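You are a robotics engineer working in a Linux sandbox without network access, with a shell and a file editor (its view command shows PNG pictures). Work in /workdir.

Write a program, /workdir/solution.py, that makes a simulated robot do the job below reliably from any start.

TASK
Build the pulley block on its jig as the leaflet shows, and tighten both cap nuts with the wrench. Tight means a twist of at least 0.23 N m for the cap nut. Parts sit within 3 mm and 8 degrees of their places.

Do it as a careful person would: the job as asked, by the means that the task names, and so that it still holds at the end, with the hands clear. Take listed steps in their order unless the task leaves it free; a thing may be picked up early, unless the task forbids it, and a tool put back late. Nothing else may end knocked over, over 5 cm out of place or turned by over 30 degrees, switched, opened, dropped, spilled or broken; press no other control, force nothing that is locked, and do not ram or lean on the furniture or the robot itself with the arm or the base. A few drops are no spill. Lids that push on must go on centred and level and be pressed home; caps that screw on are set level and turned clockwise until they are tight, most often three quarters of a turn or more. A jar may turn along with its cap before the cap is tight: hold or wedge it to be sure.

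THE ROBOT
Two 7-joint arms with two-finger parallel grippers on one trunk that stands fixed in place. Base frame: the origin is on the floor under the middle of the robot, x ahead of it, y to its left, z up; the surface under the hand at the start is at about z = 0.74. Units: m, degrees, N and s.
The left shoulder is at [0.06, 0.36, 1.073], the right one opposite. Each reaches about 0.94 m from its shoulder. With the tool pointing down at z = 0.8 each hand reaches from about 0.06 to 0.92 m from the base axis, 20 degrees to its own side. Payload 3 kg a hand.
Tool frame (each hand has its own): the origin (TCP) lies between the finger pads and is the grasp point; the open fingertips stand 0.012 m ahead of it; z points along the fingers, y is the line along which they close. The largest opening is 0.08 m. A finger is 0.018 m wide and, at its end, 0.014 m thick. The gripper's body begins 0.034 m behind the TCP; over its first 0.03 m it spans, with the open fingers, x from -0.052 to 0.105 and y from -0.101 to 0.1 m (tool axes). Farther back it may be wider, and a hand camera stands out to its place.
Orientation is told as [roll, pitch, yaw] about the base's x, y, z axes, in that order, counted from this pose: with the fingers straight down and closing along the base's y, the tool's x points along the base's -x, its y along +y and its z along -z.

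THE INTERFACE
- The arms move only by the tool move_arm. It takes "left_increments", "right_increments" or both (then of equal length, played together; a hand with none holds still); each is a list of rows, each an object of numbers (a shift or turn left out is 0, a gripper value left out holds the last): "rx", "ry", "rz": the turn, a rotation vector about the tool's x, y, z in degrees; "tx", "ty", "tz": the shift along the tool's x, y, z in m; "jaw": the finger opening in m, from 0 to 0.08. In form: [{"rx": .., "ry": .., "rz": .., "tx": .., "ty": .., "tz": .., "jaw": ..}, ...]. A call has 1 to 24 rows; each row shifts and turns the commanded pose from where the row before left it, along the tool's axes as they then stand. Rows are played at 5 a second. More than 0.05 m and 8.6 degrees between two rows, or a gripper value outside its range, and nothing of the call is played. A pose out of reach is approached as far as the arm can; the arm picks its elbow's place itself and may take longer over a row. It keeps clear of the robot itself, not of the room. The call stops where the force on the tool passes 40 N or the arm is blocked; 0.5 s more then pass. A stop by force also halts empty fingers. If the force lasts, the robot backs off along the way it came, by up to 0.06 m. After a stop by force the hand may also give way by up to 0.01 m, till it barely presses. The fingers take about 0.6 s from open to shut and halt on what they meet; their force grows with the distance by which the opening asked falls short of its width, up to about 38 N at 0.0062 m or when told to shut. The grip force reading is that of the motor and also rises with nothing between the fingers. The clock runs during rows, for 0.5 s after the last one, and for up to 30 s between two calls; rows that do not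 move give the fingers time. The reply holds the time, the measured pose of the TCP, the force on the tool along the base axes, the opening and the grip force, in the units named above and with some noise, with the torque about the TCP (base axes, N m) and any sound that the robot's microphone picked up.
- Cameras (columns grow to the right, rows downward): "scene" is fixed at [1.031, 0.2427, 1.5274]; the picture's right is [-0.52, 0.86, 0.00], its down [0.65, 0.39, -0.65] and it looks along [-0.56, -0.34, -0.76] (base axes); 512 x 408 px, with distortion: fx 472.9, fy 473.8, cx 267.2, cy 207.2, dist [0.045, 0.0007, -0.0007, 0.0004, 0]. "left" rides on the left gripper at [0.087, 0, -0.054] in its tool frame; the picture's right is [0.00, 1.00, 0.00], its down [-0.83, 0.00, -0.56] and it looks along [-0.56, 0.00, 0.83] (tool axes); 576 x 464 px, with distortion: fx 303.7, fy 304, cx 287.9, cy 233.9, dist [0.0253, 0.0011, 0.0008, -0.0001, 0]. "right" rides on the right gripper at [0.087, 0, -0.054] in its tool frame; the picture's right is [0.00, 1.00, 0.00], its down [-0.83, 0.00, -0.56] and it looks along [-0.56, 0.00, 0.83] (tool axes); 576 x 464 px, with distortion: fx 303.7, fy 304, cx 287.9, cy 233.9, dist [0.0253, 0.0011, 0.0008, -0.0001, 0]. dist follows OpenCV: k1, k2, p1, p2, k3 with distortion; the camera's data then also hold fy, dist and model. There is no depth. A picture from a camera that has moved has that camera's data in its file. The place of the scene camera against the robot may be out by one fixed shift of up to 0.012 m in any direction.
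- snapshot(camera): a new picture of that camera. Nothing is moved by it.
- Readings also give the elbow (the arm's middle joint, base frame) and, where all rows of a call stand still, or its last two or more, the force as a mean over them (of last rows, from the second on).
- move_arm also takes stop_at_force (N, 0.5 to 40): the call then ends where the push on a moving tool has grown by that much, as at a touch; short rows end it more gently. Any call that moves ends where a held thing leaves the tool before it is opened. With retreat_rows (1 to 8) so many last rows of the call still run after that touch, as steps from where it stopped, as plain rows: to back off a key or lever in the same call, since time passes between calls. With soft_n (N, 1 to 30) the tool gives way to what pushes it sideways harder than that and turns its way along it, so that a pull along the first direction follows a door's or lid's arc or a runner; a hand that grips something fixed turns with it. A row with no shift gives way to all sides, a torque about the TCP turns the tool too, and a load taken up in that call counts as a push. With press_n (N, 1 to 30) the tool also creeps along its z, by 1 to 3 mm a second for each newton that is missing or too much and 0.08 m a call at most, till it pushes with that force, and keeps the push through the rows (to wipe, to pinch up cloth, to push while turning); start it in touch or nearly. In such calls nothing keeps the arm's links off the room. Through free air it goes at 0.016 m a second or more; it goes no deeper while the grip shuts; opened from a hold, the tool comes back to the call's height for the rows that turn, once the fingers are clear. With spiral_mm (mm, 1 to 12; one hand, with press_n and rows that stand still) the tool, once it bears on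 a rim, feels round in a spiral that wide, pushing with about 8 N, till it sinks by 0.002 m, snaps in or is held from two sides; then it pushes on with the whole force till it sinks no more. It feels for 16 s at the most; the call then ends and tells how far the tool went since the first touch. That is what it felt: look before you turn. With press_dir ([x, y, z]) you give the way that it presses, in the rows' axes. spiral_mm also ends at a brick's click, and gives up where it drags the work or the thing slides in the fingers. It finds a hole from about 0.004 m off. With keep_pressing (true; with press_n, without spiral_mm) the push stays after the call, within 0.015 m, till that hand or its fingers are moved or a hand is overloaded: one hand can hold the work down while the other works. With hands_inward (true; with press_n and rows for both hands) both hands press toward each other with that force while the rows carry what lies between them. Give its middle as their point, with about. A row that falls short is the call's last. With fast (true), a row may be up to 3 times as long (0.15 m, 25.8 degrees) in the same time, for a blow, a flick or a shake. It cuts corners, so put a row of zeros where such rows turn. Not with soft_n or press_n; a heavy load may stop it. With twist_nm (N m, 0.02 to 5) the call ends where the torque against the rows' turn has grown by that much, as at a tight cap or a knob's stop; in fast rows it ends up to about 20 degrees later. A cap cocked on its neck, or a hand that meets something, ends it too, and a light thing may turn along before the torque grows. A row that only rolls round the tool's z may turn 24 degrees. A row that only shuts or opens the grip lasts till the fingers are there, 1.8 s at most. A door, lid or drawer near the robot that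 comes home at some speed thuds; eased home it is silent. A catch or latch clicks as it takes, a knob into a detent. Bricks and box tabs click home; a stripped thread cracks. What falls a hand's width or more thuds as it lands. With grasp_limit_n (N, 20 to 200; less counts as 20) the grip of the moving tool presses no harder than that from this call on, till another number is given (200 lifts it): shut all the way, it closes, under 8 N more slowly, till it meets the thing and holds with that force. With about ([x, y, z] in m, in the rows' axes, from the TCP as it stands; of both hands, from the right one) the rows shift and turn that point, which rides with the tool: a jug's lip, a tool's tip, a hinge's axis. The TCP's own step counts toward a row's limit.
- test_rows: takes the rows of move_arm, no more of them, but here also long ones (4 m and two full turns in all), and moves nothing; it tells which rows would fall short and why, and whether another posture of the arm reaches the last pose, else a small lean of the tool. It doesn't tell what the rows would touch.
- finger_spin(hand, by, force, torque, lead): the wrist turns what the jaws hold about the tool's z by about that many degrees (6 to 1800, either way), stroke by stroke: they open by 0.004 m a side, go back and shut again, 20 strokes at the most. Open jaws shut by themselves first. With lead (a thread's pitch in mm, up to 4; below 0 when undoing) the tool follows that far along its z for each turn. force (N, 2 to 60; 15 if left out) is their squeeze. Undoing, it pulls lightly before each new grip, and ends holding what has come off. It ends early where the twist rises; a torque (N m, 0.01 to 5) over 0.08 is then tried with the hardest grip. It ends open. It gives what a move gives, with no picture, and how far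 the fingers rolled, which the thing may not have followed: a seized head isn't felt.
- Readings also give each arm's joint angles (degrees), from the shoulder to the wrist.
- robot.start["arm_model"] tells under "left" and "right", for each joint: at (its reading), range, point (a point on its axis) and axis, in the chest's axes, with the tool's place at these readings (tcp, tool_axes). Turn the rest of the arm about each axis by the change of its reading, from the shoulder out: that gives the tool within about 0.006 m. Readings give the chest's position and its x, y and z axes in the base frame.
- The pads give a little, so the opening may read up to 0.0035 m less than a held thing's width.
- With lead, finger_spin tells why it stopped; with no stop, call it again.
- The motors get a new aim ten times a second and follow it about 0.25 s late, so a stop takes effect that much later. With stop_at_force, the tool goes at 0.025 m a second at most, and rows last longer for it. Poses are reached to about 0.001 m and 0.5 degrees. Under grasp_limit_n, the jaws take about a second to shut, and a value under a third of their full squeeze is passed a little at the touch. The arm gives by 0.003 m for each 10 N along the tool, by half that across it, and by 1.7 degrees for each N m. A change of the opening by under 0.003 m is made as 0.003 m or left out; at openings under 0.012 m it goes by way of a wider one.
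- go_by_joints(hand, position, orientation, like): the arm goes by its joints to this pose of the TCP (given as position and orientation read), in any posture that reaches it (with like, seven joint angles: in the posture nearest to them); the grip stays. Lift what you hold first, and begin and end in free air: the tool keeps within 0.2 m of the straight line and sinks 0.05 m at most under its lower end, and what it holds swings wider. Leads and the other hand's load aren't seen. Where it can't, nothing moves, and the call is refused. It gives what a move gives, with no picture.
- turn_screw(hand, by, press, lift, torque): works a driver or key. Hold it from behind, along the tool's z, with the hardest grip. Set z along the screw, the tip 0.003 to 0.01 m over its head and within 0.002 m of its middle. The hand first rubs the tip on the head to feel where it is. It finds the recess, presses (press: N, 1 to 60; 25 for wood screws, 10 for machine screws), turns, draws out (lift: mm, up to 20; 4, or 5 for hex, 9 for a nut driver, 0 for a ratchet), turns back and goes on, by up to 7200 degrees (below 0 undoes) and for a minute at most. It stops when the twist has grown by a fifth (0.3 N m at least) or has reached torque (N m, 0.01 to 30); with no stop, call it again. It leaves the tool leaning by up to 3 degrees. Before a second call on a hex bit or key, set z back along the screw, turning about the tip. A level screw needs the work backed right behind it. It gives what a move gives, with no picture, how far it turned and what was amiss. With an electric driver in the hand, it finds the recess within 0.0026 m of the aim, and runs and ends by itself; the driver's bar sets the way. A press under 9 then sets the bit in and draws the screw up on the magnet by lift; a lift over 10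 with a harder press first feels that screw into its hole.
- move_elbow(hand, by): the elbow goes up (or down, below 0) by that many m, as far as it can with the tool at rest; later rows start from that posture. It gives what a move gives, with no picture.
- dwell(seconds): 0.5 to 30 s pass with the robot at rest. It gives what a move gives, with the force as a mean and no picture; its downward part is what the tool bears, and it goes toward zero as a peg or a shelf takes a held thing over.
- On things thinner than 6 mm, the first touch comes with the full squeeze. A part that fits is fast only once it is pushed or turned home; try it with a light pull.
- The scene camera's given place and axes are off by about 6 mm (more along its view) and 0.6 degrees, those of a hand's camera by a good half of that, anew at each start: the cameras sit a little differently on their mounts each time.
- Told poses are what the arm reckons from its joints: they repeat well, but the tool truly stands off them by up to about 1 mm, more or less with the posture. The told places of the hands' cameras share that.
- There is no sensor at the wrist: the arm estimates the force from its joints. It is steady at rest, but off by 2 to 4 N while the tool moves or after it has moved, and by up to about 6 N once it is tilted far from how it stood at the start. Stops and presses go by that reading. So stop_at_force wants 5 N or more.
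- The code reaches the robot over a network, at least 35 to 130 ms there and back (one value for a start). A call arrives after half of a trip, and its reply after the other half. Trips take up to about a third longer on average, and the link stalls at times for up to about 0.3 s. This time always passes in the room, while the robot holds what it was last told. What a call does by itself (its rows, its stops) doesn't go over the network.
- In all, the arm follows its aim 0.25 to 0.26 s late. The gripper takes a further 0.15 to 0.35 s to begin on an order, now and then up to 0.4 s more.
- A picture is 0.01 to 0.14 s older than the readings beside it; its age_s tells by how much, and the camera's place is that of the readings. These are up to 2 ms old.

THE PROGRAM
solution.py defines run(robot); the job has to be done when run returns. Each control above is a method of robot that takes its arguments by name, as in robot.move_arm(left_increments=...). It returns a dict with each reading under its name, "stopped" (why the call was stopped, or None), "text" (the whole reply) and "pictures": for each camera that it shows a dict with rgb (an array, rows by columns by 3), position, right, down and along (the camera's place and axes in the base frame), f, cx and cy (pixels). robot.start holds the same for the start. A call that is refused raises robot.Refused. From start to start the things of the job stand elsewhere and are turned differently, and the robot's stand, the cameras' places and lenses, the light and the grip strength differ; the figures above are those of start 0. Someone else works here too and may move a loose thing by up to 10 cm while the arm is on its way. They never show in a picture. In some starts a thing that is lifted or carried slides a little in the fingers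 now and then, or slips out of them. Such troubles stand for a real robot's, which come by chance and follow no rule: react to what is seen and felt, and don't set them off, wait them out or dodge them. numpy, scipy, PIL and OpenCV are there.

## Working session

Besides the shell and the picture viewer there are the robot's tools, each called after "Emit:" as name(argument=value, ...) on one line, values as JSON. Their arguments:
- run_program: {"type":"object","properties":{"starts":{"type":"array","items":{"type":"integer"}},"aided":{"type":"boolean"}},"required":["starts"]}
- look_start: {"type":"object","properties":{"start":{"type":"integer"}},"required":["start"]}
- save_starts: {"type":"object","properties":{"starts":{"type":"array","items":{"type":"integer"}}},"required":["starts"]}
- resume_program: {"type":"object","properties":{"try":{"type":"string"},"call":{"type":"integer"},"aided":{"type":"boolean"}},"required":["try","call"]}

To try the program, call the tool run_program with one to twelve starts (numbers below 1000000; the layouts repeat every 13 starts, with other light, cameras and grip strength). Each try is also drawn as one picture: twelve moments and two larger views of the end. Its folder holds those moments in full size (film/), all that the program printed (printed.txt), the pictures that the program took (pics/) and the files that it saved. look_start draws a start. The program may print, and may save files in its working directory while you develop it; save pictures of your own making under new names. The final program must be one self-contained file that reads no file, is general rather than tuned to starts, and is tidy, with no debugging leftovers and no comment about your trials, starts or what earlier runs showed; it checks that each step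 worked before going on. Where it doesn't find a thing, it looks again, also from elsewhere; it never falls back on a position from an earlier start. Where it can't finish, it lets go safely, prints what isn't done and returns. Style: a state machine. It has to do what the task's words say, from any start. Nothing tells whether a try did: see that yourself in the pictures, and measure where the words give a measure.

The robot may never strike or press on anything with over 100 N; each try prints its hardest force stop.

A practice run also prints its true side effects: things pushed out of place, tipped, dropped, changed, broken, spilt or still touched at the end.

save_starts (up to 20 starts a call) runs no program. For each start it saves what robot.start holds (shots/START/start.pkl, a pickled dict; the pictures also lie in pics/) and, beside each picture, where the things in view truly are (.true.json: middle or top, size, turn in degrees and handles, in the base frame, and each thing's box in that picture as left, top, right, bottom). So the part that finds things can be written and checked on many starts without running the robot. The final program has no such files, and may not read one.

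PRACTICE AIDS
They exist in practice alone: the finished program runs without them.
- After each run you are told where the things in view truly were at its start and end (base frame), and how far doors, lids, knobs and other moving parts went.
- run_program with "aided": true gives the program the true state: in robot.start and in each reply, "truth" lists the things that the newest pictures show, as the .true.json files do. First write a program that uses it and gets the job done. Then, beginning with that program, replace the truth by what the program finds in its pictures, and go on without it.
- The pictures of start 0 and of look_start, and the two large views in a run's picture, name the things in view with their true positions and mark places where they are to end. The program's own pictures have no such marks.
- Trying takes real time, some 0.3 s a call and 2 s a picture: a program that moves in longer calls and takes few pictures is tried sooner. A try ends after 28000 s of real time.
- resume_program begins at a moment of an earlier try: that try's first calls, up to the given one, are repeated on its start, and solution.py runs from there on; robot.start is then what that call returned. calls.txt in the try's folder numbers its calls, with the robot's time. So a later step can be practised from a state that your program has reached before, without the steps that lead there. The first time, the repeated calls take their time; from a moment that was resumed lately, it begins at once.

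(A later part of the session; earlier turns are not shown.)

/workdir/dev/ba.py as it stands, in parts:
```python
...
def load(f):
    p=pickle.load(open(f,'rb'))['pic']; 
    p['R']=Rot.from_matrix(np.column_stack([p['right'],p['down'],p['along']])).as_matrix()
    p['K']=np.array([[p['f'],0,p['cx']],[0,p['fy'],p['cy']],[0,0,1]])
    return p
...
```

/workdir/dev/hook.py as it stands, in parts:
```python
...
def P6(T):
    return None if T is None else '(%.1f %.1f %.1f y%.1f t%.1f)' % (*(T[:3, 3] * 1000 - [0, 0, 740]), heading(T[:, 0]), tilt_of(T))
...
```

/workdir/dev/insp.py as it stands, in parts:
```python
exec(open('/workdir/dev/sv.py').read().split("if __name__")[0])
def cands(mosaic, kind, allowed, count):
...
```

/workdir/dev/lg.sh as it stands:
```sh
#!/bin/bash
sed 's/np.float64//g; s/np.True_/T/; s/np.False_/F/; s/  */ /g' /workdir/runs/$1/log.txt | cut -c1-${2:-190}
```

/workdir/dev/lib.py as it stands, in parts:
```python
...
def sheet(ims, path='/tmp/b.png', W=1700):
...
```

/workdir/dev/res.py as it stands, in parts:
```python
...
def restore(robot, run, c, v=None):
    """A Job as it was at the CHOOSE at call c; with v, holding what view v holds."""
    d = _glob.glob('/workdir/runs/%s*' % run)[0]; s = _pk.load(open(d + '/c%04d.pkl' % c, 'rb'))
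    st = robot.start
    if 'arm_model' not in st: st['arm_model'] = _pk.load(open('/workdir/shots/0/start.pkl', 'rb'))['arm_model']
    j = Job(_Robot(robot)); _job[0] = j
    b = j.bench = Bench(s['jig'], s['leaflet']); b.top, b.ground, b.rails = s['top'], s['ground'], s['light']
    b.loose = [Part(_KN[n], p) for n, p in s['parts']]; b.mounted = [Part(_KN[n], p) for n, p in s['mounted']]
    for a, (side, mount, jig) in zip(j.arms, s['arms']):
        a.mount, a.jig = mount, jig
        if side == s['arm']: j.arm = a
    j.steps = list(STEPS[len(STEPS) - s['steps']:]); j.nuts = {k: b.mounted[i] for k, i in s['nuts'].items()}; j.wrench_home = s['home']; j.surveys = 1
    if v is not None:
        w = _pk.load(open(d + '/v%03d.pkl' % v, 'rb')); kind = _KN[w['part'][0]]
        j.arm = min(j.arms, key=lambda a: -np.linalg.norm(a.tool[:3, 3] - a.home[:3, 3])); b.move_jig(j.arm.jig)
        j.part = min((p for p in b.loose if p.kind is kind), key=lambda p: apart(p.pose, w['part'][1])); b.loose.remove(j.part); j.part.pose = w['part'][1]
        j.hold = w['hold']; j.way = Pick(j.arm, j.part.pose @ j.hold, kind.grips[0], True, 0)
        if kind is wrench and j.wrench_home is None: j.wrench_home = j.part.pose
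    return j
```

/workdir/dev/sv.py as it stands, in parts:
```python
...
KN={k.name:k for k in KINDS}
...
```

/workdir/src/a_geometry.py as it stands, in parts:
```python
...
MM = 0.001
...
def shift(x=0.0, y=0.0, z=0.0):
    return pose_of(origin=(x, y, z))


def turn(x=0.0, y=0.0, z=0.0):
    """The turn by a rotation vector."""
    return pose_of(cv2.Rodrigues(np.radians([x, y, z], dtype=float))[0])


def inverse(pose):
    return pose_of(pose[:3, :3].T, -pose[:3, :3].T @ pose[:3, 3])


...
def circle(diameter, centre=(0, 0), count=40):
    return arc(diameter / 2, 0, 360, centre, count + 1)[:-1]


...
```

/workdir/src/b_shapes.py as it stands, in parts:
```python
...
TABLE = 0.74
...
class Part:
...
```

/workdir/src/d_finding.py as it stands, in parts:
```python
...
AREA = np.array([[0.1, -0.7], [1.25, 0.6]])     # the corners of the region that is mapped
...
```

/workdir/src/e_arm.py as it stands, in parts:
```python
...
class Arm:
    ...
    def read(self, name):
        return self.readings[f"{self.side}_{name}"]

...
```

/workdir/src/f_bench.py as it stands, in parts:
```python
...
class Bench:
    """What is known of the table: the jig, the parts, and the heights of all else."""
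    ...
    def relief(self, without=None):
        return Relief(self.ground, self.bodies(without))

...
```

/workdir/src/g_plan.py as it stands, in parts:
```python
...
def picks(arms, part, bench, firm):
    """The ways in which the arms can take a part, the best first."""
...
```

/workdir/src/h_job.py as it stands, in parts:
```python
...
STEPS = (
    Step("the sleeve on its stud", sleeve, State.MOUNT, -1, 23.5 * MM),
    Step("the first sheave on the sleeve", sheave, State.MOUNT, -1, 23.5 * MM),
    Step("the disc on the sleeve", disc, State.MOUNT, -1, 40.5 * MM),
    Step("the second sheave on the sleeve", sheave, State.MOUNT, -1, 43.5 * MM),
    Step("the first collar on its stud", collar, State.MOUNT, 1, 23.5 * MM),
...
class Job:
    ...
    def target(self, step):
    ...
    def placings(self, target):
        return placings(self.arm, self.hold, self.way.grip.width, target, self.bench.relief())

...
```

```bash
cd /workdir; cat dev/lib.py; cat dev/sv.py; ls runs/023_start8 | grep -v '^v' | tr '\n' ' '; ls runs/023_start0 | grep -v '^v' | tr '\n' ' '; cat dev/plan_test.py; ls dev shots | tr '\n' ' '
```

```text
"""Loads the source parts for offline work."""
import glob, pickle, json, sys, time
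for _f in sorted(glob.glob('/workdir/src/[a-y]_*.py')):
    exec(compile(open(_f).read(), _f, 'exec'))
def read_tool(rd,h):
    return pose_of(Rotation.from_euler('xyz',rd[h+'_orientation'],degrees=True).as_matrix()@np.diag([-1.,1,-1]), rd[h+'_position'])
def overlay(view, bodies, f=3, box=None, screens=None, pad=25):
    px=[visible_edges(view,s,p,view.fingers() if screens is None else screens)[1] for s,p in bodies]
    allp=np.vstack(px)
    if box is None:
        if not len(allp): return np.zeros((10,10,3),np.uint8)
        lo=np.maximum(allp.min(0)-pad,0).astype(int); hi=np.minimum(allp.max(0)+pad,view.size).astype(int)
    else: lo,hi=np.array(box[:2]),np.array(box[2:])
    im=cv2.resize(view.rgb[lo[1]:hi[1],lo[0]:hi[0]].astype(np.uint8),None,fx=f,fy=f,interpolation=cv2.INTER_CUBIC)
    cols=[(0,255,0),(0,255,255),(255,0,255),(255,255,255),(60,120,255)]
    for k,p in enumerate(px):
        for q in p: cv2.circle(im,tuple(np.round(((q-lo+0.5)*f-0.5)*16).astype(int).tolist()),int(16*(1.0 if f>=2 else 0.6)),cols[k%5],-1,cv2.LINE_AA,4)
    return im[::-1,::-1]
def sheet(ims, path='/tmp/b.png', W=1700):
    rows=[];cur=[];w=0
    for im in ims:
        im=im[:,:W]
        if w+im.shape[1]>W: rows.append(cur);cur=[];w=0
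        cur.append(im);w+=im.shape[1]
    rows.append(cur); out=[]
    for r in rows:
        h=max(i.shape[0] for i in r); o=np.zeros((h,W,3),np.uint8);x=0
        for i in r: o[:i.shape[0],x:x+i.shape[1]]=i; x+=i.shape[1]
        out.append(o)
    cv2.imwrite(path,np.vstack(out)[:,:,::-1])
NOMINAL = pose_of(np.column_stack([[0,1,0],[-0.82708,0,-0.56208],[-0.56208,0,0.82708]]), (0.0875,0,-0.054))
def load_run4(mount):
    import re
    V=[]
    for l in open('/workdir/runs/004_start0/printed.txt'):
        m=re.match(r'v(\d+) \S+ (\[.*?\]) (\[.*?\])',l)
        if m:
            p=pickle.load(open('/workdir/runs/004_start0/v%02d.pkl'%int(m[1]),'rb'))['pic']
            tool=pose_of(told_camera(p)[:3,:3]@NOMINAL[:3,:3].T, eval(m[2]))
            V.append(View(p,tool@mount,tool,0.08))
    return V
np.set_printoptions(precision=4,suppress=True,linewidth=160)
def topdown(v,x0,x1,y0,y1,z,res=0.25e-3,T=EYE,grid=0.01):
    xs=np.arange(x0,x1,res); ys=np.arange(y1,y0,-res)
    P=np.stack([*np.meshgrid(xs,ys),np.full((len(ys),len(xs)),z)],-1)
    im=cv2.remap(v.rgb,v.project(apply(T,P)).astype(np.float32),None,cv2.INTER_CUBIC).clip(0,255).astype(np.uint8)
    if grid:
        for x in np.arange(np.ceil(x0/grid)*grid,x1,grid):
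            for y in np.arange(np.ceil(y0/grid)*grid,y1,grid):
                c=(int(round((x-x0)/res)),int(round((y1-y)/res))); cv2.circle(im,c,1,(0,255,0),-1)
            cv2.putText(im,'%d'%round(x*1000),(int((x-x0)/res)-10,10),0,0.33,(0,255,255))
        for y in np.arange(np.ceil(y0/grid)*grid,y1,grid): cv2.putText(im,'%d'%round(y*1000),(0,int((y1-y)/res)+3),0,0.33,(0,255,255))
    return im
from scipy.optimize import least_squares
def fit_shape(build, p0, sig, V, spans=(6,4,3,2,2), verbose=True):
    """build(p dict) -> (list of (shape,pose), mount or None)"""
    names=list(p0); x=np.array([p0[k] for k in names],float); x0=x.copy(); sg=np.array([sig.get(k,sig.get('*',1.0)) for k in names])
    def allpts(x):
        bodies,mount=build(dict(zip(names,x))); out=[]
        for v,eye in zip(V,eyes):
            cam=v.camera if mount is None else v.tool@mount
            for s,p in bodies:
                p=p(v) if callable(p) else p
                pts,ways=s.edges(apply(inverse(p),eye)); out.append((v,cam,s,p,pts,ways))
        return out
    for span in spans:
        bodies,mount=build(dict(zip(names,x)))
        if mount is not None:
            for v in V: v.camera=v.tool@mount
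        eyes=[v.camera[:3,3].copy() for v in V]
        meas=[]
        for v,cam,s,p,pts,ways in allpts(x):
            P=apply(p,pts); px=v.project(P); runs=v.project(apply(p,pts+ways*MM))-px
            keep=v.inside(px)&(np.linalg.norm(runs,axis=1)>0.1)
            others=[(s2,p2(v) if callable(p2) else p2) for s2,p2 in bodies]
            keep[keep]=~hidden(P[keep],cam[:3,3],others+([] if callable(bodies[0][1]) else v.fingers()))
            if not keep.any(): meas.append((keep,np.zeros((0,2)),np.zeros(0),np.zeros(0))); continue
            n=unit(runs[keep,::-1]*[1,-1]); off,cl=nearest_edges(v,px[keep],n,span)
            meas.append((keep,n,(px[keep]*n).sum(1)+off,cl))
        def res(x):
            r=[]
            for (v,cam,s,p,pts,ways),(k,n,a,c) in zip(allpts(x),meas):
                r.append((v.pixels(apply(inverse(cam)@p,pts[k]))*n).sum(1)-a if len(k)==len(pts) else np.full(len(a),np.nan))
            return np.concatenate(r)
        r=res(x); cl=np.concatenate([m[3] for m in meas]); J=[]
        for i in range(len(x)):
            e=np.zeros(len(x)); e[i]=1e-4
            d=(res(x+e)-r)/1e-4
            if not np.isfinite(d).all() or abs(d).max()>100: d=(r-res(x-e))/1e-4
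            J.append(np.where(np.isfinite(d)&(abs(d)<100),d,0))
        J=np.array(J).T; st=np.zeros(len(x))
        for wd in (span,span/2,span/3,span/4):
            w=cl/(1+((r+J@st)/wd)**2)**2
            H=J.T*w@J+np.diag(1/sg**2)
            st=-np.linalg.solve(H,J.T@(w*r)+(x-x0)/sg**2)
        x=x+st
    if verbose: print({k:round(float(a),2) for k,a in zip(names,x)}, 'share %.2f'%np.mean(cl*np.exp(-.5*(r+J@st)**2)), 'rms %.2f'%np.sqrt((w*(r+J@st)**2).sum()/w.sum()))
    return dict(zip(names,x))
def load_view(f,mount=NOMINAL):
    d=pickle.load(open(f,'rb')); p=d['pic']; h=d['hand']
    tool=pose_of(told_camera(p)[:3,:3]@NOMINAL[:3,:3].T, d['rd'][h+'_position'])
    return View(p,tool@mount,tool,d['rd'][h+'_width'])

def colour_image(v):
    c=v.colours; im=np.zeros_like(v.rgb)
    for k,col in (('wood',(60,40,0)),('grey',(90,90,160)),('pale',(255,255,255)),('dark',(0,200,255)),('yellow',(255,220,0)),('red',(255,0,0))):
        im=im*(1-c[k][...,None])+c[k][...,None]*np.array(col)
    return im.astype(np.uint8)

def load_v(f):
    d=pickle.load(open(f,'rb')); p=dict(d['pic']); p['rgb']=cv2.imdecode(p.pop('png'),1)
    v=View(p,d['camera'],d['tool'],d['opening']); v.tag=d['tag']; v.truth=d['truth']; v.picture=p; return v
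def survey_dir(s): return glob.glob('/workdir/runs/01[23]_start%d'%s)[0]
def load_survey(s):
    d=survey_dir(s); V=[load_v(f) for f in sorted(glob.glob(d+'/v*.pkl'))]
    st=pickle.load(open(d+'/state.pkl','rb')) if s!=11 else dict(jig=shift(.7807,-.111,.74)@turn(z=-89.9),leaflet=shift(.902,-.186,.74)@turn(z=-85.8))
    return V,st
def truth_of(V):
    T={}
    for v in V:
        for t in v.truth or []: T[(t['name'],)+tuple(np.round(t['centre'],3))]=t
    return list(T.values())
def P6(T):
    return '(%.1f %.1f %.1f y%.1f t%.1f)' % (*(T[:3, 3] * 1000 - [0, 0, 740]), heading(T[:, 0]), tilt_of(T))
exec(open('/workdir/dev/lib.py').read())
KN={k.name:k for k in KINDS}
def lv(run,n):
    f=glob.glob('/workdir/runs/%s*/v%03d.pkl'%(run,n))[0]; v=load_v(f); v.d=pickle.load(open(f,'rb')); return v
def runs_views(run):
    d=glob.glob('/workdir/runs/%s'%run)[0]; out=[]
    for f in sorted(glob.glob(d+'/v*.pkl')):
        try: w=pickle.load(open(f,'rb'))
        except Exception: continue
        out.append((int(f[-7:-4]),w['tag'],w['part'] and w['part'][0],w['hold'] is not None))
    return out
if __name__=='__main__':
    run=sys.argv[1]; ims=[]
    for n in sys.argv[2:]:
        v=lv(run,int(n)); im=v.rgb.astype(np.uint8)[::-1,::-1].copy(); cv2.putText(im,n+' '+v.tag,(5,20),0,0.6,(0,255,0),2); ims.append(im)
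    sheet(ims,W=576*min(3,len(ims)))
c0040.pkl c0073.pkl c0105.pkl c0137.pkl c0161.pkl c0189.pkl c0226.pkl c0257.pkl c0288.pkl c0320.pkl c0353.pkl c0376.pkl c0398.pkl c0422.pkl c0444.pkl c0510.pkl c0546.pkl c0594.pkl c0636.pkl c0659.pkl c0681.pkl calls.txt film film.png joints.txt log.txt pics printed.txt solution.py c0041.pkl c0073.pkl c0103.pkl c0132.pkl c0164.pkl c0195.pkl c0224.pkl c0253.pkl c0284.pkl c0323.pkl c0369.pkl calls.txt film film.png joints.txt log.txt pics printed.txt solution.py exec(open('/workdir/dev/lib.py').read())
KN={k.name:k for k in KINDS}
def load_bench(s):
    b=pickle.load(open('/tmp/bench%d.pkl'%s,'rb')); rd=pickle.load(open('/workdir/shots/%d/start.pkl'%s,'rb'))
    arms=[Arm(None,x,rd) for x in ('left','right')]
    B=Bench(b['jig'],b['leaflet']); B.ground=b['ground']; B.top=b['top']; B.rails=b['light']; B.loose=[Part(KN[n],p) for n,p in b['parts']]
    for p in B.loose: p.pose[2,3]+=max(TABLE-apply(p.pose,p.kind.shape.hull)[:,2].min(),0)
    return B,arms
SEQ=[(sleeve,-1,23.5),(sheave,-1,23.5),(disc,-1,40.5),(sheave,-1,43.5),(collar,1,23.5),(hook,1,35.5),(collar,1,48.5),(plate,0,60.5),(nut,-1,73.5),(nut,1,73.5)]
def desc(w): return '%s lean%.0f c%.1f'%(w.arm.side[0],180-tilt_of(w.tool),w.cost)
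def plan(B,arms,part,T):
    t0=time.time(); rel=B.relief(without=part)
    w=direct_pick(picks(arms,part,B,T.firm),part,T,rel)
    if w:
        e=placings(w.arm,inverse(part.pose)@w.tool,w.grip.width,T,rel)[0]
        return '%s>%.1f+%.0f'%(desc(w),e[0],e[2]*1e3)+(' %.0fs'%(time.time()-t0) if time.time()-t0>4 else '')
    W=picks(arms,part,B,False)
    for w in W[:4]:
        p=stopover(w.arm,arms,part,inverse(part.pose)@w.tool,w.grip.width,T,B)
        if p is not None: return 'STAGE %s w%.0f %s %.0fs'%(desc(w),w.grip.width*1e3,P6(p),time.time()-t0)
    return 'NONE %d %s'%(len(W),P6(part.pose))
if __name__=='__main__':
  for s in map(int,sys.argv[1:]):
    B,arms=load_bench(s); out=[]
    for kind,x,z in SEQ:
        c=[p for p in B.loose if p.kind is kind]
        if not c: out.append(kind.name+' missing'); continue
        part=c[0]; seat=B.jig@shift(x*STUD_SPAN,0,z*MM)
        T=Target(seat@kind.twins,MM if kind is nut else max(4*MM,(52-z)*MM),True)
        out.append(kind.name[-4:]+' '+plan(B,arms,part,T)); B.loose.remove(part); B.mounted.append(Part(kind,shift(z=-9*MM*(kind is nut))@seat))
    part=[p for p in B.loose if p.kind is wrench][0]
    for n in B.mounted[-2:]:
        T=Target(shift(z=8*MM)@n.pose@wrench.twins,0.5*MM,True,(0,-25,-50),WRENCH.hull[WRENCH.hull[:,0]>0.03])
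        out.append('wr '+plan(B,arms,part,T))
    print(s,' | '.join(out),flush=True)
dev: ba.py base.py base2.py e1.py e10.py e11.py e2.py e3.py e4.py e5.py e6.py e7.py e8.py e9.py hook.py insp.py lg.sh lib.py m0.py m1.py m2.py m3.py m4.py m5.py m6.py m7.py mk.sh plan_test.py res.py show.py surv2.py survey_test.py sv.py t1.py t2.py t3.py t4.py t5.py t6.py x1.py  shots: 0 1 10 11 12 2 3 4 5 6 7 8 9 
```

```bash
cd /workdir; cat > dev/st.py <<'E'
exec(open('/workdir/dev/sv.py').read())
class Fake:
    class Refused(Exception): pass
    def __init__(s,n): s.start=pickle.load(open('/workdir/shots/%d/start.pkl'%(n%13),'rb'))
def job(run,c):
    d=glob.glob('/workdir/runs/%s'%run)[0]; s=pickle.load(open(d+'/c%04d.pkl'%c,'rb'))
    j=Job(Fake(int(d.split('start')[-1])))
    b=j.bench=Bench(s['jig'],s['leaflet']); b.top,b.ground,b.rails=s['top'],s['ground'],s['light']
    b.loose=[Part(KN[n],p) for n,p in s['parts']]; b.mounted=[Part(KN[n],p) for n,p in s['mounted']]
    for a,(side,mount,jig) in zip(j.arms,s['arms']):
        a.mount,a.jig=mount,jig
        if side==s['arm']: j.arm=a
    j.steps=list(STEPS[len(STEPS)-s['steps']:]); j.nuts={k:b.mounted[i] for k,i in s['nuts'].items()}; j.wrench_home=s['home']; j.surveys=1
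    return j
def bench_image(b,marks=(),scale=1):
    h=b.relief().tight-TABLE
    im=cv2.applyColorMap(np.uint8(np.clip(np.sqrt(h/0.1),0,1)*255),cv2.COLORMAP_TURBO)[:,:,::-1].copy()
    top=b.top.repeat(2,0).repeat(2,1); im[(h<=0)&top]=(120,90,50); im[(h<=0)&~top]=(0,0,0); im[(h<=0)&(b.rails.repeat(2,0).repeat(2,1)>0.3)]=(220,200,150)
    for p in marks: cv2.circle(im,tuple(np.rint((np.array(p)[:2]-AREA[0])/MM).astype(int).tolist()),2,(255,255,255),-1)
    return cv2.resize(np.ascontiguousarray(im.transpose(1,0,2)[::-1,::-1]),None,fx=scale,fy=scale,interpolation=cv2.INTER_AREA)
E
cat > /tmp/t.py <<'E'
exec(open('/workdir/dev/st.py').read())
j=job('023_start8',636); b=j.bench
part=b.loose[0]; part.pose=shift(.4775,-.1902,.7547)@turn(z=179.4)
T=j.target(j.steps[0]); print(P6(b.jig),P6(b.leaflet),[P6(n.pose) for n in j.nuts.values()])
W=picks(j.arms,part,b,True); print(len(W))
rel=b.relief(without=part)
for w in W: print(w.arm.side,P6(w.tool),round(w.cost,1),[(round(c,1),P6(p)) for c,p,l in placings(w.arm,inverse(part.pose)@w.tool,w.grip.width,T,rel)])
W=picks(j.arms,part,b,False); print(len(W))
for w in W[:10]: print(w.arm.side,P6(w.tool),round(w.cost,1))
j0=job('023_start0',369)
sheet([bench_image(b,scale=0.65),bench_image(j0.bench,scale=0.65)])
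E
python /tmp/t.py
```

```text
Traceback (most recent call last):
  File "/tmp/t.py", line 1, in <module>
    exec(open('/workdir/dev/st.py').read())
    ~~~~^^^^^^^^^^^^^^^^^^^^^^^^^^^^^^^^^^^
  File "<string>", line 1, in <module>
  File "<string>", line 13, in <module>
IndexError: list index out of range
```

View /tmp/b.png

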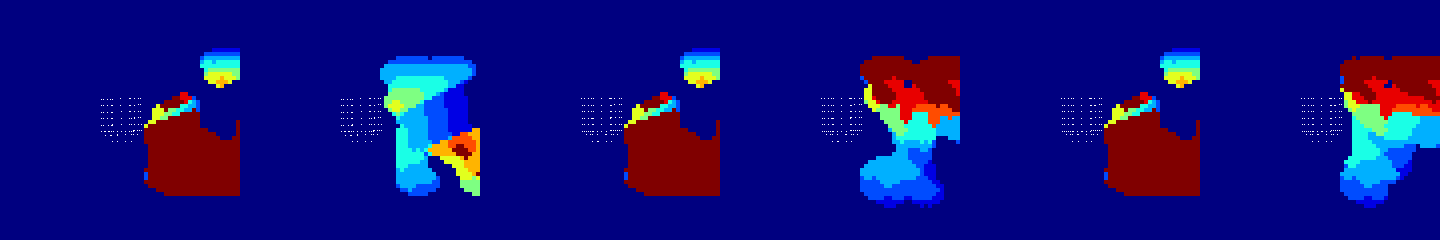

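```bash
cd /workdir; sed -i "s/^if __name__=='__main__':/if __name__=='__main__' and sys.argv[0].endswith('sv.py'):/" dev/sv.py; python /tmp/t.py
```

```text
(639.4 -129.4 0.0 y179.9 t0.0) (515.5 -235.6 0.0 y178.1 t0.0) ['(675.4 -129.5 64.5 y175.1 t0.0)', '(603.4 -129.4 64.5 y161.5 t0.0)']
0
6
left (405.5 -188.2 25.1 y-0.6 t166.0) 3.6
left (405.5 -188.2 25.1 y-0.6 t166.0) 3.9
left (405.5 -188.2 25.1 y179.4 t166.0) 3.9
right (405.5 -188.2 25.1 y-0.6 t166.0) 4.1
right (405.5 -188.2 25.1 y179.4 t166.0) 4.4
right (405.5 -188.2 25.1 y-0.6 t166.0) 4.4
```

View /tmp/b.png

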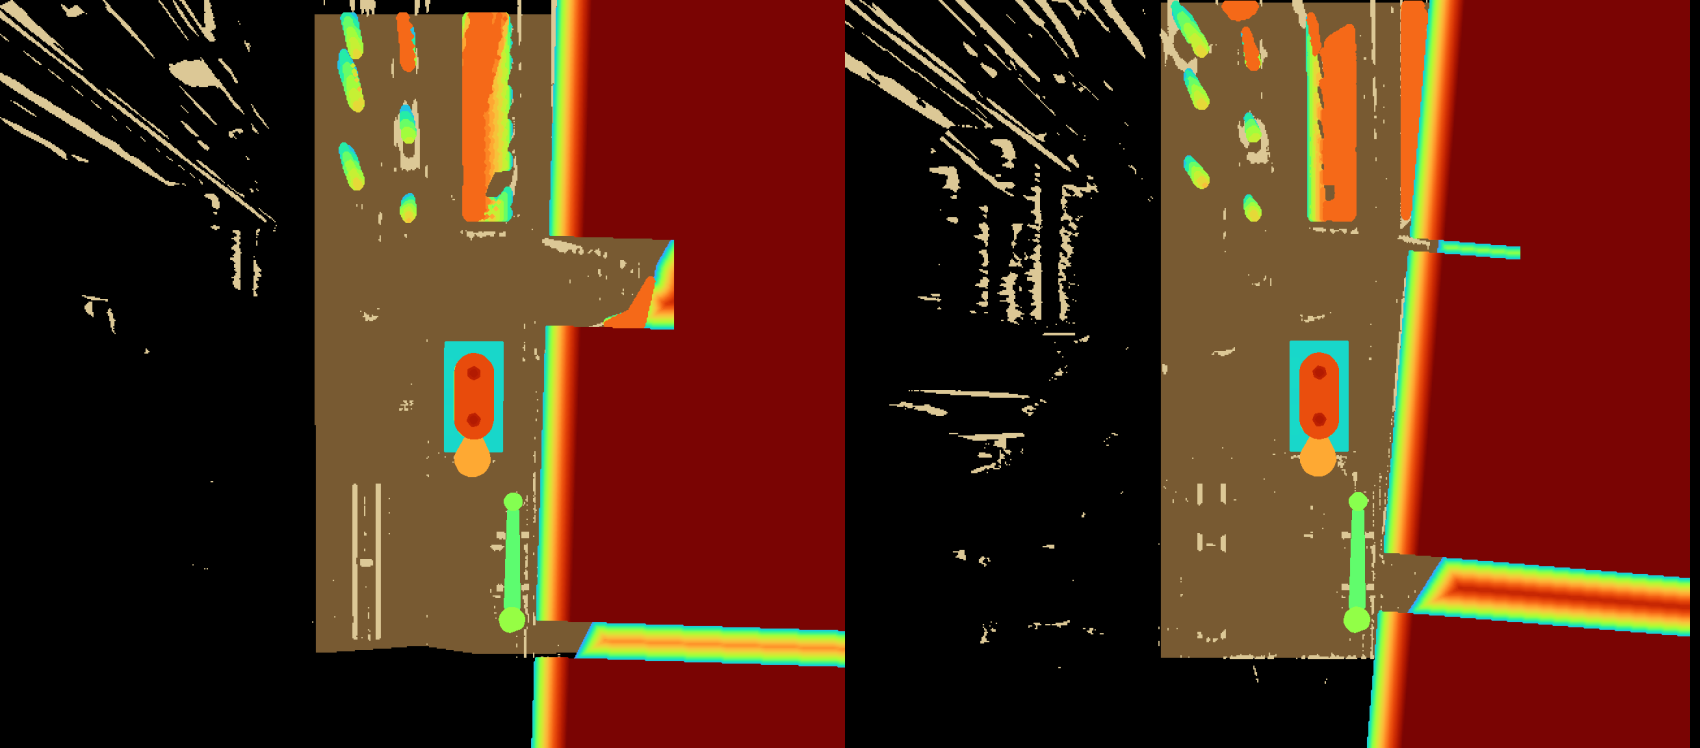

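```bash
cd /workdir; for r in runs/02[13]_* runs/015*; do grep -n -B3 -A6 "left the tool" $r/log.txt 2>/dev/null | grep -E "left the tool;|EXC|loose|MOUNT|STAGE|FIT|PUT_BACK" | grep -v EXC | sed "s#^#$(basename $r) #" | sed 's/np.float64//g; s/  */ /g' | cut -c1-230; done; grep -h "left the tool" runs/02[13]_*/log.txt | grep '!' | wc -l; bash dev/lg.sh 023_start5 150 | sed -n '/INSPECT wrench/,$p'
```

```text
021_start10 39: ! 124 move_arm {'stop_at_force': 15} stopped in row 4 (left hand): the held thing left the tool; the commanded pose is now the measured one
021_start10 43- loose [('late', 429, 184), ('ench', 485, -38), ('hook', 468, 46), ('eave', 592, 91), ('disc', 578, 221), ('llar', 815, 98), ('llar', 678, 95), (' nut', 854, 216), (' nut', 899, 109)]
021_start10 52-MOUNT disc call 160 t425 v52
021_start10 53: ! 161 move_arm {} stopped in row 8 (left hand): the held thing left the tool; the commanded pose is now the measured one
021_start10 57- loose [('late', 429, 184), ('ench', 485, -39), ('hook', 468, 46), ('eave', 592, 92), ('disc', 590, 216), ('llar', 678, 95), ('llar', 815, 99), (' nut', 854, 217), (' nut', 899, 108)]
023_start4 14-MOUNT sleeve call 57 t148 v22
023_start4 19- loose [('late', 615, -410), ('ench', 839, -366), ('hook', 759, -425), ('eave', 693, -75), ('eave', 579, -208), ('disc', 699, -297), ('llar', 627, -115), ('llar', 641, -191), (' nut', 640, 147), (' nut', 745, 162)]
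023_start4 22- loose [('late', 616, -410), ('ench', 839, -365), ('hook', 760, -424), ('eave', 579, -208), ('eave', 693, -75), ('disc', 699, -297), ('eeve', 600, 420), ('llar', 641, -190), ('llar', 627, -115), (' nut', 640, 147), (
023_start5 24-MOUNT sleeve call 76 t195 v28
023_start5 29- loose [('late', 331, 74), ('hook', 328, -78), ('eave', 768, -137), ('eave', 749, 52), ('disc', 490, -86), ('eeve', 416, -77), ('llar', 834, -99), ('llar', 620, -40), (' nut', 617, 29), (' nut', 670, -7)]
023_start5 124-MOUNT collar call 334 t816 v114
023_start5 129- loose [('late', 331, 74), ('llar', 828, -102), (' nut', 617, 28), (' nut', 670, -8)]
023_start5 150-MOUNT cheek plate call 399 t969 v136
023_start5 155- loose [('late', 477, -68), ('ench', 384, -188), (' nut', 617, 28), (' nut', 670, -8)]
023_start8 71-MOUNT collar call 207 t478 v69
023_start8 76- loose [('late', 339, 35), ('ench', 384, -189), ('hook', 485, -87), ('llar', 565, -65), ('llar', 797, -33), (' nut', 781, 34), (' nut', 621, -64)]
023_start8 171-MOUNT cap nut call 490 t1194 v168
023_start8 176- loose [('ench', 385, -188), (' nut', 781, 34), (' nut', 699, -46)]
023_start8 184-STAGE cap nut call 526 t1300 v181
023_start8 189- loose [('ench', 384, -188), (' nut', 781, 34), (' nut', 646, -23)]
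015_start1 95-MOUNT collar call 246 t526 v76
015_start1 96: ! 247 move_arm {} stopped in row 12 (right hand): the held thing left the tool; the commanded pose is now the measured one
015_start1 100- loose [('late', 340, 35), (' nut', 549, 96), (' nut', 572, 44)]
015_start1 102- loose [('late', 340, 35), ('ench', 385, -189), ('llar', 598, -234), (' nut', 572, 44), (' nut', 547, 92)]
015_start1 229: ! 638 move_arm {} stopped in row 3 (left hand): the held thing left the tool; the commanded pose is now the measured one
015_start1 233- loose []
015_start1 235- loose []
9
INSPECT wrench call 542 t1658 v175
 seen v177 [('(479.1 -188.7 14.3 y-179.9 t1.3)', 'true[0, -1, 1] y-180.0 t2')]
 plan ('left', '(407.1 -188.8 18.3 y0.1 t180.0)', (1.8), T) 
PICK wrench call 551 t1684 v178
 refine v178 [ 0.71 -0.01 1.41] [-0.85 0.74 -0.82] sh 0.47 true[-1, -2, 0] y-180.0 t2
 feel short -0.11 (407.2 -188.9 17.7 y0.1 t179.6) [-0.8 -1.1 1.6]
 hand v179 [ 0.47 -0.68 0.1 ] mid [ 0.39 -0.92 -1.64] sh 0.6 w 16.5 true[-1, -3, -2] y-179.0 t2
FIT wrench call 561 t1705 v180
 hand v180 [ 0.08 -0.12 0.08] mid [ 0.01 -0.23 -0.4 ] sh 0.55 w 16.5 true[0, -3, -2] y-157.0 t1
 through v180 [-0.27 -0.66 -0.03 0. 0. 0.52] (604.3 -128.7 64.5 y-157.3 t0.0) true[0, -1, 0] y112.0 t0
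 hand v181 [1.54 1.03 0.19] mid [ 0.1 -0.1 -0.48] sh 0.34 w 16.5 true[0, -2, -2] y-156.0 t2
 ring 10.86 (604.5 -129.0 83.4 y-157.7 t1.7) [ 3.4 -0.8 -0.7] [ 0.1 -0.23 -0.16] true[0, -1, 2] y113.0 t0
 hand v182 [ 0.49 -2.61 -0.15] mid [ 0.31 -0.09 -6.36] sh 0.52 w 16.8 true[0, -4, -9] y-156.0 t2
 ring 3.64 (604.9 -128.2 76.1 y-157.3 t2.8) [ 4.1 0.4 -0.8] [ 0.14 -0.24 -0.17] true[0, -1, 2] y114.0 t0
TIGHTEN wrench call 571 t1728 v183
 hand v183 [-0.17 -0.21 -1.9 ] mid [0.41 1.14 0.77] sh 0.52 w 16.8 true[-1, -3, -8] y167.0 t0
 ring 3.65 (605.4 -128.4 76.1 y166.6 t3.1) [ 5.4 -8.9 0.3] [-0.01 -0.41 0.36] true[0, -1, 2] y80.0 t0
LIFT_OFF wrench call 586 t1749 v184
 hand v184 [-0.38 -0.73 0.93] mid [-0.26 -0.37 -0.23] sh 0.38 w 16.5 true[-1, -3, -8] y169.0 t1
 ring 6.84 (604.7 -127.5 79.3 y169.0 t1.4) [ 6.7 -1.6 -2.3] [ 0.08 -0.04 -0.05] true[0, -1, 2] y80.0 t0
 hand v185 [ 0.01 -3.73 -0.08] mid [ 1.1 -0.05 -1.08] sh 0.53 w 16.5 true[-2, -3, -8] y169.0 t1
 ring 8.17 (605.2 -128.2 80.7 y167.8 t4.2) [ 6.1 -1.9 -4.2] [-0.01 -0.04 0.06] true[0, -1, 2] y80.0 t0
 hand v186 [-1.05 -1.74 -0.19] mid [-0.36 -0.01 -1.2 ] sh 0.57 w 16.5 true[-1, -4, -9] y168.0 t1
 ring 7.98 (604.6 -128.6 80.5 y166.8 t6.6) [ 7.4 -1. -4. ] [ 0.03 0. -0.01] true[0, -1, 2] y80.0 t0
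 hand v187 [ 0.29 0.3 -0.58] mid [0.29 0.3 0.15] sh 0.56 w 16.8 true[-1, -3, -10] y168.0 t1
 ring 8.37 (604.5 -128.6 80.9 y166.5 t6.0) [ 5.3 2.2 -3.5] [0.11 0.05 0.19] true[0, -1, 2] y80.0 t0
 hand v188 [ 0.15 0.29 -0.36] mid [0.19 0.23 0.36] sh 0.56 w 16.8 true[-1, -3, -10] y167.0 t1
 ring 8.69 (604.4 -128.7 81.2 y166.4 t5.6) [ 2.9 1.4 -3.5] [0.2 0. 0.26] true[0, -1, 2] y80.0 t0
 hand v189 [-2.93 -4.69 -1.17] mid [ 1.15 0.36 -0.59] sh 0.59 w 17.1 true[-2, -2, -9] y168.0 t6
STAGE wrench call 598 t1783 v190
FINISH wrench call 598 t1783 v190
```

```bash
cd /workdir; for r in 021_start2 021_start12; do echo == $r; bash dev/lg.sh $r 150 | sed -n '/INSPECT wrench/,$p' | grep -v "feel short"; done
```

```text
== 021_start2
INSPECT wrench call 459 t1514 v119
 seen v121 [('(478.0 -90.7 13.9 y179.4 t1.1)', 'true[1, 0, 1] y-180.0 t2')]
 plan ('right', '(406.0 -90.0 18.0 y-0.5 t180.0)', (1.1), T) 
PICK wrench call 466 t1531 v122
 refine v122 [0.58 0.12 1.73] [-0.63 0.95 0.32] sh 0.52 true[0, 0, 1] y-180.0 t2
 hand v123 [ 0.79 -0.64 0.74] mid [ 0.42 -0.99 -1.18] sh 0.59 w 16.6 true[0, -2, -1] y180.0 t2
FIT wrench call 476 t1554 v124
 hand v124 [-0. -0.26 0.02] mid [-0.01 -0.09 -0.53] sh 0.54 w 16.6 true[1, -2, -1] y-165.0 t0
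 through v124 [ 0.11 -0.2 -0.11 0. 0. 0.67] (603.9 -30.2 64.4 y-165.1 t0.0) true[0, 0, 0] y-75.0 t0
 hand v125 [ 0.26 0.53 -0.1 ] mid [-0.11 -0.03 -0.16] sh 0.56 w 16.6 true[1, -2, -1] y-164.0 t1
 ring 10.15 (603.8 -30.4 82.6 y-165.0 t0.8) [-0.1 2. 0.3] [-0.09 0.15 0.06] true[0, 0, 2] y-74.0 t0
 hand v126 [0.43 0.08 0.04] mid [ 0. -0.04 -0.34] sh 0.57 w 16.6 true[1, -2, -1] y-164.0 t1
 ring 0.67 (603.7 -30.3 73.2 y-165.3 t0.4) [ 1.8 1.3 -1.2] [-0.1 0.28 0.07] true[0, 0, 2] y-74.0 t0
TIGHTEN wrench call 486 t1578 v127
 hand v127 [ 0.63 0.18 -0.94] mid [0.06 0.41 0.72] sh 0.58 w 16.6 true[0, -2, 0] y165.0 t0
 ring 0.85 (604.2 -30.2 73.3 y163.7 t0.9) [ 0.9 -6.4 -0.1] [0.04 0. 0.42] true[0, 0, 2] y-103.0 t0
LIFT_OFF wrench call 499 t1599 v128
 hand v128 [0.3 0. 0.76] mid [ 0.12 -0.3 0.23] sh 0.58 w 16.6 true[0, -2, -1] y167.0 t1
 ring 8.2 (603.6 -30.0 80.7 y165.7 t0.6) [ 2.3 0.8 -2.3] [-0.21 0.24 0.04] true[0, 0, 2] y-103.0 t0
 hand v129 [-1.18 -0.22 -0.24] mid [-0.03 0.06 -0.22] sh 0.61 w 16.6 true[0, -2, -1] y167.0 t1
 ring 14.99 (603.5 -30.7 87.5 y165.2 t0.9) [ 0. 1.6 -0.9] [-0.11 -0.04 0.11] true[0, 0, 2] y-103.0 t0
 hand v130 [-0.13 0.02 0.01] mid [0.01 0.01 0.02] sh 0.61 w 16.6 true[0, -2, -1] y166.0 t1
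FIT wrench call 505 t1614 v131
 hand v131 [ 0.13 0.19 -0.09] mid [0.01 0.19 0.34] sh 0.52 w 16.6 true[0, 2, 0] y22.0 t0
 through v131 [ 0.08 -0.53 -0.06 0. 0. 0.03] (675.8 -30.0 64.4 y-159.1 t0.0) true[0, 0, 0] y112.0 t0
 hand v132 [0.09 0.58 0.04] mid [-0.03 0.02 0.17] sh 0.57 w 16.6 true[0, 2, -1] y22.0 t1
 ring 9.38 (675.3 -30.4 81.9 y20.7 t0.3) [ 1.2 0.8 -1.5] [-0.12 0.12 0.1 ] true[0, 0, 2] y112.0 t0
 hand v133 [-0.17 0.37 -0.02] mid [-0.02 -0.01 -0.06] sh 0.58 w 16.6 true[-1, 2, 0] y23.0 t1
 ring 1.2 (675.6 -30.2 73.7 y21.4 t0.5) [-0.3 -1.8 0.4] [-0.19 0.35 0.33] true[0, 0, 2] y112.0 t0
TIGHTEN wrench call 516 t1641 v134
 hand v134 [ 1.52 0.04 -1.1 ] mid [0.19 0.26 0.12] sh 0.51 w 16.8 true[0, 2, -1] y-14.0 t0
 ring 2.12 (675.8 -30.2 74.6 y-15.7 t1.4) [ 2.2 5.3 -3.5] [-0.19 0.32 0.56] true[0, 0, 2] y78.0 t0
LIFT_OFF wrench call 531 t1664 v135
 hand v135 [0.66 0.14 0.69] mid [ 0.21 -0.2 0.42] sh 0.52 w 16.6 true[1, 2, 0] y-13.0 t1
 ring 8.73 (675.4 -30.2 81.2 y-14.0 t0.9) [-2.2 0.3 -2.7] [-0.11 0.21 0.27] true[0, 0, 2] y78.0 t0
 hand v136 [-1.56 -1.23 0.08] mid [-0.08 0.03 -0.56] sh 0.57 w 16.6 true[1, 2, 0] y-14.0 t2
 ring 16.06 (676.6 -28.8 88.6 y-14.9 t1.4) [ 2.1 2.2 -0.1] [-0.14 0.32 0.05] true[0, 0, 2] y78.0 t0
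 hand v137 [-0.14 0.21 -0.01] mid [0.02 0.06 0.28] sh 0.55 w 16.6 true[1, 2, 0] y-14.0 t2
PUT_BACK wrench call 537 t1679 v138
 hand v138 [-0.05 -0.33 0.17] mid [-0.04 -0.12 -0.48] sh 0.59 w 16.6 true[0, -1, -1] y-179.0 t1
 ! 545 move_arm {'stop_at_force': 6.5} stopped in row 8 (right hand): the force on the tool changed by as much as was asked; the commanded pose now li
 refine v140 [ 0.06 -0.32 0.11] [-0.35 0.31 0.88] sh 0.6 true[1, 1, 1] y-179.0 t2
FINISH wrench call 553 t1716 v141
 ! 555 move_elbow {'hand': 'right', 'by': 0.1195041838907489} right hand out of reach, approached as far as the arm can: row 1
== 021_start12
INSPECT wrench call 460 t1508 v129
 seen v131 [('(428.1 -39.7 14.7 y-179.8 t1.0)', 'true[1, 0, 0] y-180.0 t2')]
 plan ('left', '(336.1 -39.4 18.4 y0.2 t173.0)', (1.9), False) 
PICK wrench call 467 t1526 v132
 refine v132 [ 0.31 0.05 -0.09] [-0.21 0.47 0. ] sh 0.42 true[0, 0, 1] y-180.0 t2
 hand v133 [-0.08 -0.35 0.03] mid [ 0.4 -0.16 -1.12] sh 0.39 w 17.0 true[0, -1, -1] y-179.0 t2
STAGE wrench call 473 t1543 v134
 hand v134 [ 0.5 -0.52 -0.02] mid [-0.12 -0.21 -0.06] sh 0.53 w 17.0 true[1, -1, -1] y-150.0 t1
 ! 480 move_arm {'stop_at_force': 6.5} stopped in row 5 (left hand): the force on the tool changed by as much as was asked; the commanded pose now lie
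INSPECT wrench call 482 t1563 v135
 seen v137 [('(620.4 185.2 6.2 y-150.5 t0.5)', 'true[1, -1, -2] y-150.0 t1')]
 plan ('left', '(558.9 150.4 15.4 y29.5 t165.0)', (1.9), T) 
PICK wrench call 489 t1582 v138
 refine v138 [ 0.57 0.14 -0.62] [-0.05 -0.09 0.34] sh 0.5 true[0, -1, -1] y-150.0 t1
 hand v139 [-0.07 -0.57 -0.23] mid [ 0.36 0.31 -0.06] sh 0.46 w 16.6 true[1, -1, -2] y-150.0 t1
FIT wrench call 499 t1605 v140
 hand v140 [-0.02 0.43 -0.33] mid [0.24 0.46 0.5 ] sh 0.53 w 16.6 true[0, -1, -1] y-176.0 t1
 through v140 [ 0.21 -0.79 -0.02 0. 0. 0.18] (553.7 20.5 64.5 y-176.3 t0.0) true[0, 0, 0] y93.0 t0
 hand v141 [ 0.1 1.03 -0.26] mid [-0.11 0.14 0.13] sh 0.48 w 16.6 true[1, -1, -2] y-177.0 t1
 ring 10.18 (554.1 20.6 82.7 y-176.4 t1.0) [-0.9 1.1 -3.2] [ 0.09 -0.05 0.18] true[0, 0, 2] y93.0 t0
 hand v142 [-0.02 0.16 -0.11] mid [ 0.01 0.05 -0.05] sh 0.46 w 16.6 true[1, 0, -2] y-176.0 t1
 ring 0.39 (553.8 20.2 72.9 y-176.2 t0.2) [-0.5 2.2 -3. ] [-0.24 -0.1 0.29] true[0, 0, 2] y94.0 t0
TIGHTEN wrench call 509 t1629 v143
 hand v143 [ 0.71 -0.42 0.09] mid [ 0.01 -1.43 -0.19] sh 0.42 w 16.7 true[-1, -2, -1] y155.0 t0
 ring -0.03 (554.4 20.7 72.5 y154.6 t0.6) [ 0.7 -7.4 -2.4] [0.04 0.04 0.59] true[0, 0, 2] y68.0 t0
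LIFT_OFF wrench call 521 t1649 v144
 hand v144 [0.05 0.3 0.83] mid [ 0.33 -0.41 0.69] sh 0.45 w 16.6 true[-1, -2, -1] y158.0 t1
 ring 7.2 (553.9 20.6 79.7 y156.8 t0.3) [ 2.2 2.5 -4.2] [-0.26 -0.09 0.31] true[0, 0, 2] y68.0 t0
 hand v145 [-0.1 0.27 -0.04] mid [ 0.16 -0. 0.21] sh 0.44 w 16.6 true[-1, -2, -1] y157.0 t1
 ring 14.59 (553.7 20.1 87.1 y156.0 t0.6) [ 1.9 1.1 -4.9] [-0.13 -0.12 0.24] true[0, 0, 2] y68.0 t0
 hand v146 [ 0.01 -0.12 0.16] mid [-0.07 -0.26 -0.21] sh 0.42 w 16.6 true[-1, -2, -1] y157.0 t1
FIT wrench call 527 t1664 v147
 hand v147 [-0.16 -0.32 -0.61] mid [-0.21 1.12 -0.36] sh 0.46 w 16.6 true[-1, 0, -2] y0.0 t0
 through v147 [-0.6 0.19 0.06 0. 0. 0.98] (626.6 19.8 64.6 y-179.8 t0.0) true[-1, 0, 0] y90.0 t0
 hand v148 [-0.06 0.31 0.28] mid [-0.07 -0.24 -0.09] sh 0.49 w 16.6 true[0, 1, -2] y1.0 t1
 ring 9.55 (626.4 19.7 82.0 y0.2 t0.2) [ 0.5 0.6 -1.6] [0.05 0.02 0.19] true[0, 0, 2] y91.0 t0
 hand v149 [-0.13 -0.04 0.11] mid [-0.09 -0.13 -0.2 ] sh 0.46 w 16.6 true[0, 2, -2] y1.0 t1
 ring 0.44 (626.4 19.7 72.9 y-0.1 t0.3) [-2.6 0.8 -1.5] [0. 0.06 0.16] true[0, 0, 2] y91.0 t0
TIGHTEN wrench call 535 t1688 v150
 hand v150 [-1.1 -0. -1.88] mid [0.52 1.27 0.17] sh 0.46 w 17.0 true[0, 1, -2] y-38.0 t0
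 ring 0.57 (625.9 19.8 73.1 y-38.7 t0.8) [-1.8 8.3 -0.8] [-0.14 0.04 0.61] true[0, 0, 2] y54.0 t0
LIFT_OFF wrench call 551 t1713 v151
 hand v151 [0.66 0.03 1.16] mid [ 0.03 -0.3 0.45] sh 0.55 w 16.6 true[0, 1, -1] y-38.0 t0
 ring 5.99 (625.9 19.4 78.5 y-37.9 t0.4) [-4.8 4.4 -5.4] [-0.1 -0.24 0.11] true[0, 0, 2] y54.0 t0
 hand v152 [ 1.17 0.52 -0.84] mid [1.28 0.15 1.4 ] sh 0.48 w 16.7 true[0, 0, 1] y-38.0 t1
 ring 13.45 (625.6 20.3 85.9 y-38.4 t2.0) [-3.4 1.8 -3.3] [ 0. -0.07 0.23] true[0, 0, 2] y54.0 t0
 hand v153 [-1.38 -0.02 0.65] mid [-0.36 -0.08 0.1 ] sh 0.5 w 16.6 true[0, 0, 1] y-40.0 t0
 ring inf (627.5 22.0 92.4 y-39.7 t0.8) [-0.2 1.6 -1.3] [-0.11 -0.11 0.26] true[0, 0, 2] y54.0 t0
 hand v154 [-0.07 0.04 0.06] mid [ 0. -0. 0.02] sh 0.52 w 16.6 true[0, 0, 1] y-40.0 t0
STAGE wrench call 559 t1735 v155
 hand v155 [-0.17 0.11 -0.04] mid [0.11 0.21 0.08] sh 0.45 w 16.6 true[1, 0, 0] y-150.0 t1
INSPECT wrench call 569 t1757 v156
 seen v158 [('(620.8 186.0 5.8 y-150.5 t0.5)', 'true[2, -1, -2] y-150.0 t1')]
 plan ('left', '(557.8 151.1 15.8 y29.5 t173.0)', (2.2), F) 
PICK wrench call 576 t1775 v159
 refine v159 [-0.01 0.16 -0.21] [ 0.41 -0.19 0.19] sh 0.43 true[2, -1, -2] y-150.0 t1
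 hand v160 [-0.4 -0.16 0.65] mid [ 0.68 -1.24 -0.24] sh 0.51 w 16.6 true[1, -3, -2] y-150.0 t1
PUT_BACK wrench call 586 t1799 v161
 hand v161 [-0.27 0.2 -0.03] mid [-0.01 0.04 0.58] sh 0.5 w 16.6 true[0, -2, -1] y-179.0 t1
 ! 591 move_arm {'stop_at_force': 6.5} stopped in row 8 (left hand): the force on the tool changed by as much as was asked; the commanded pose now lie
 refine v163 [-0.11 -0.6 0.07] [-0.26 0.28 1.25] sh 0.58 true[1, 0, 1] y-179.0 t2
FINISH wrench call 598 t1827 v164
```

```bash
cd /workdir; python dev/sv.py 023_start5 180 181 182 184 186 189
```

```text
(no output)
```

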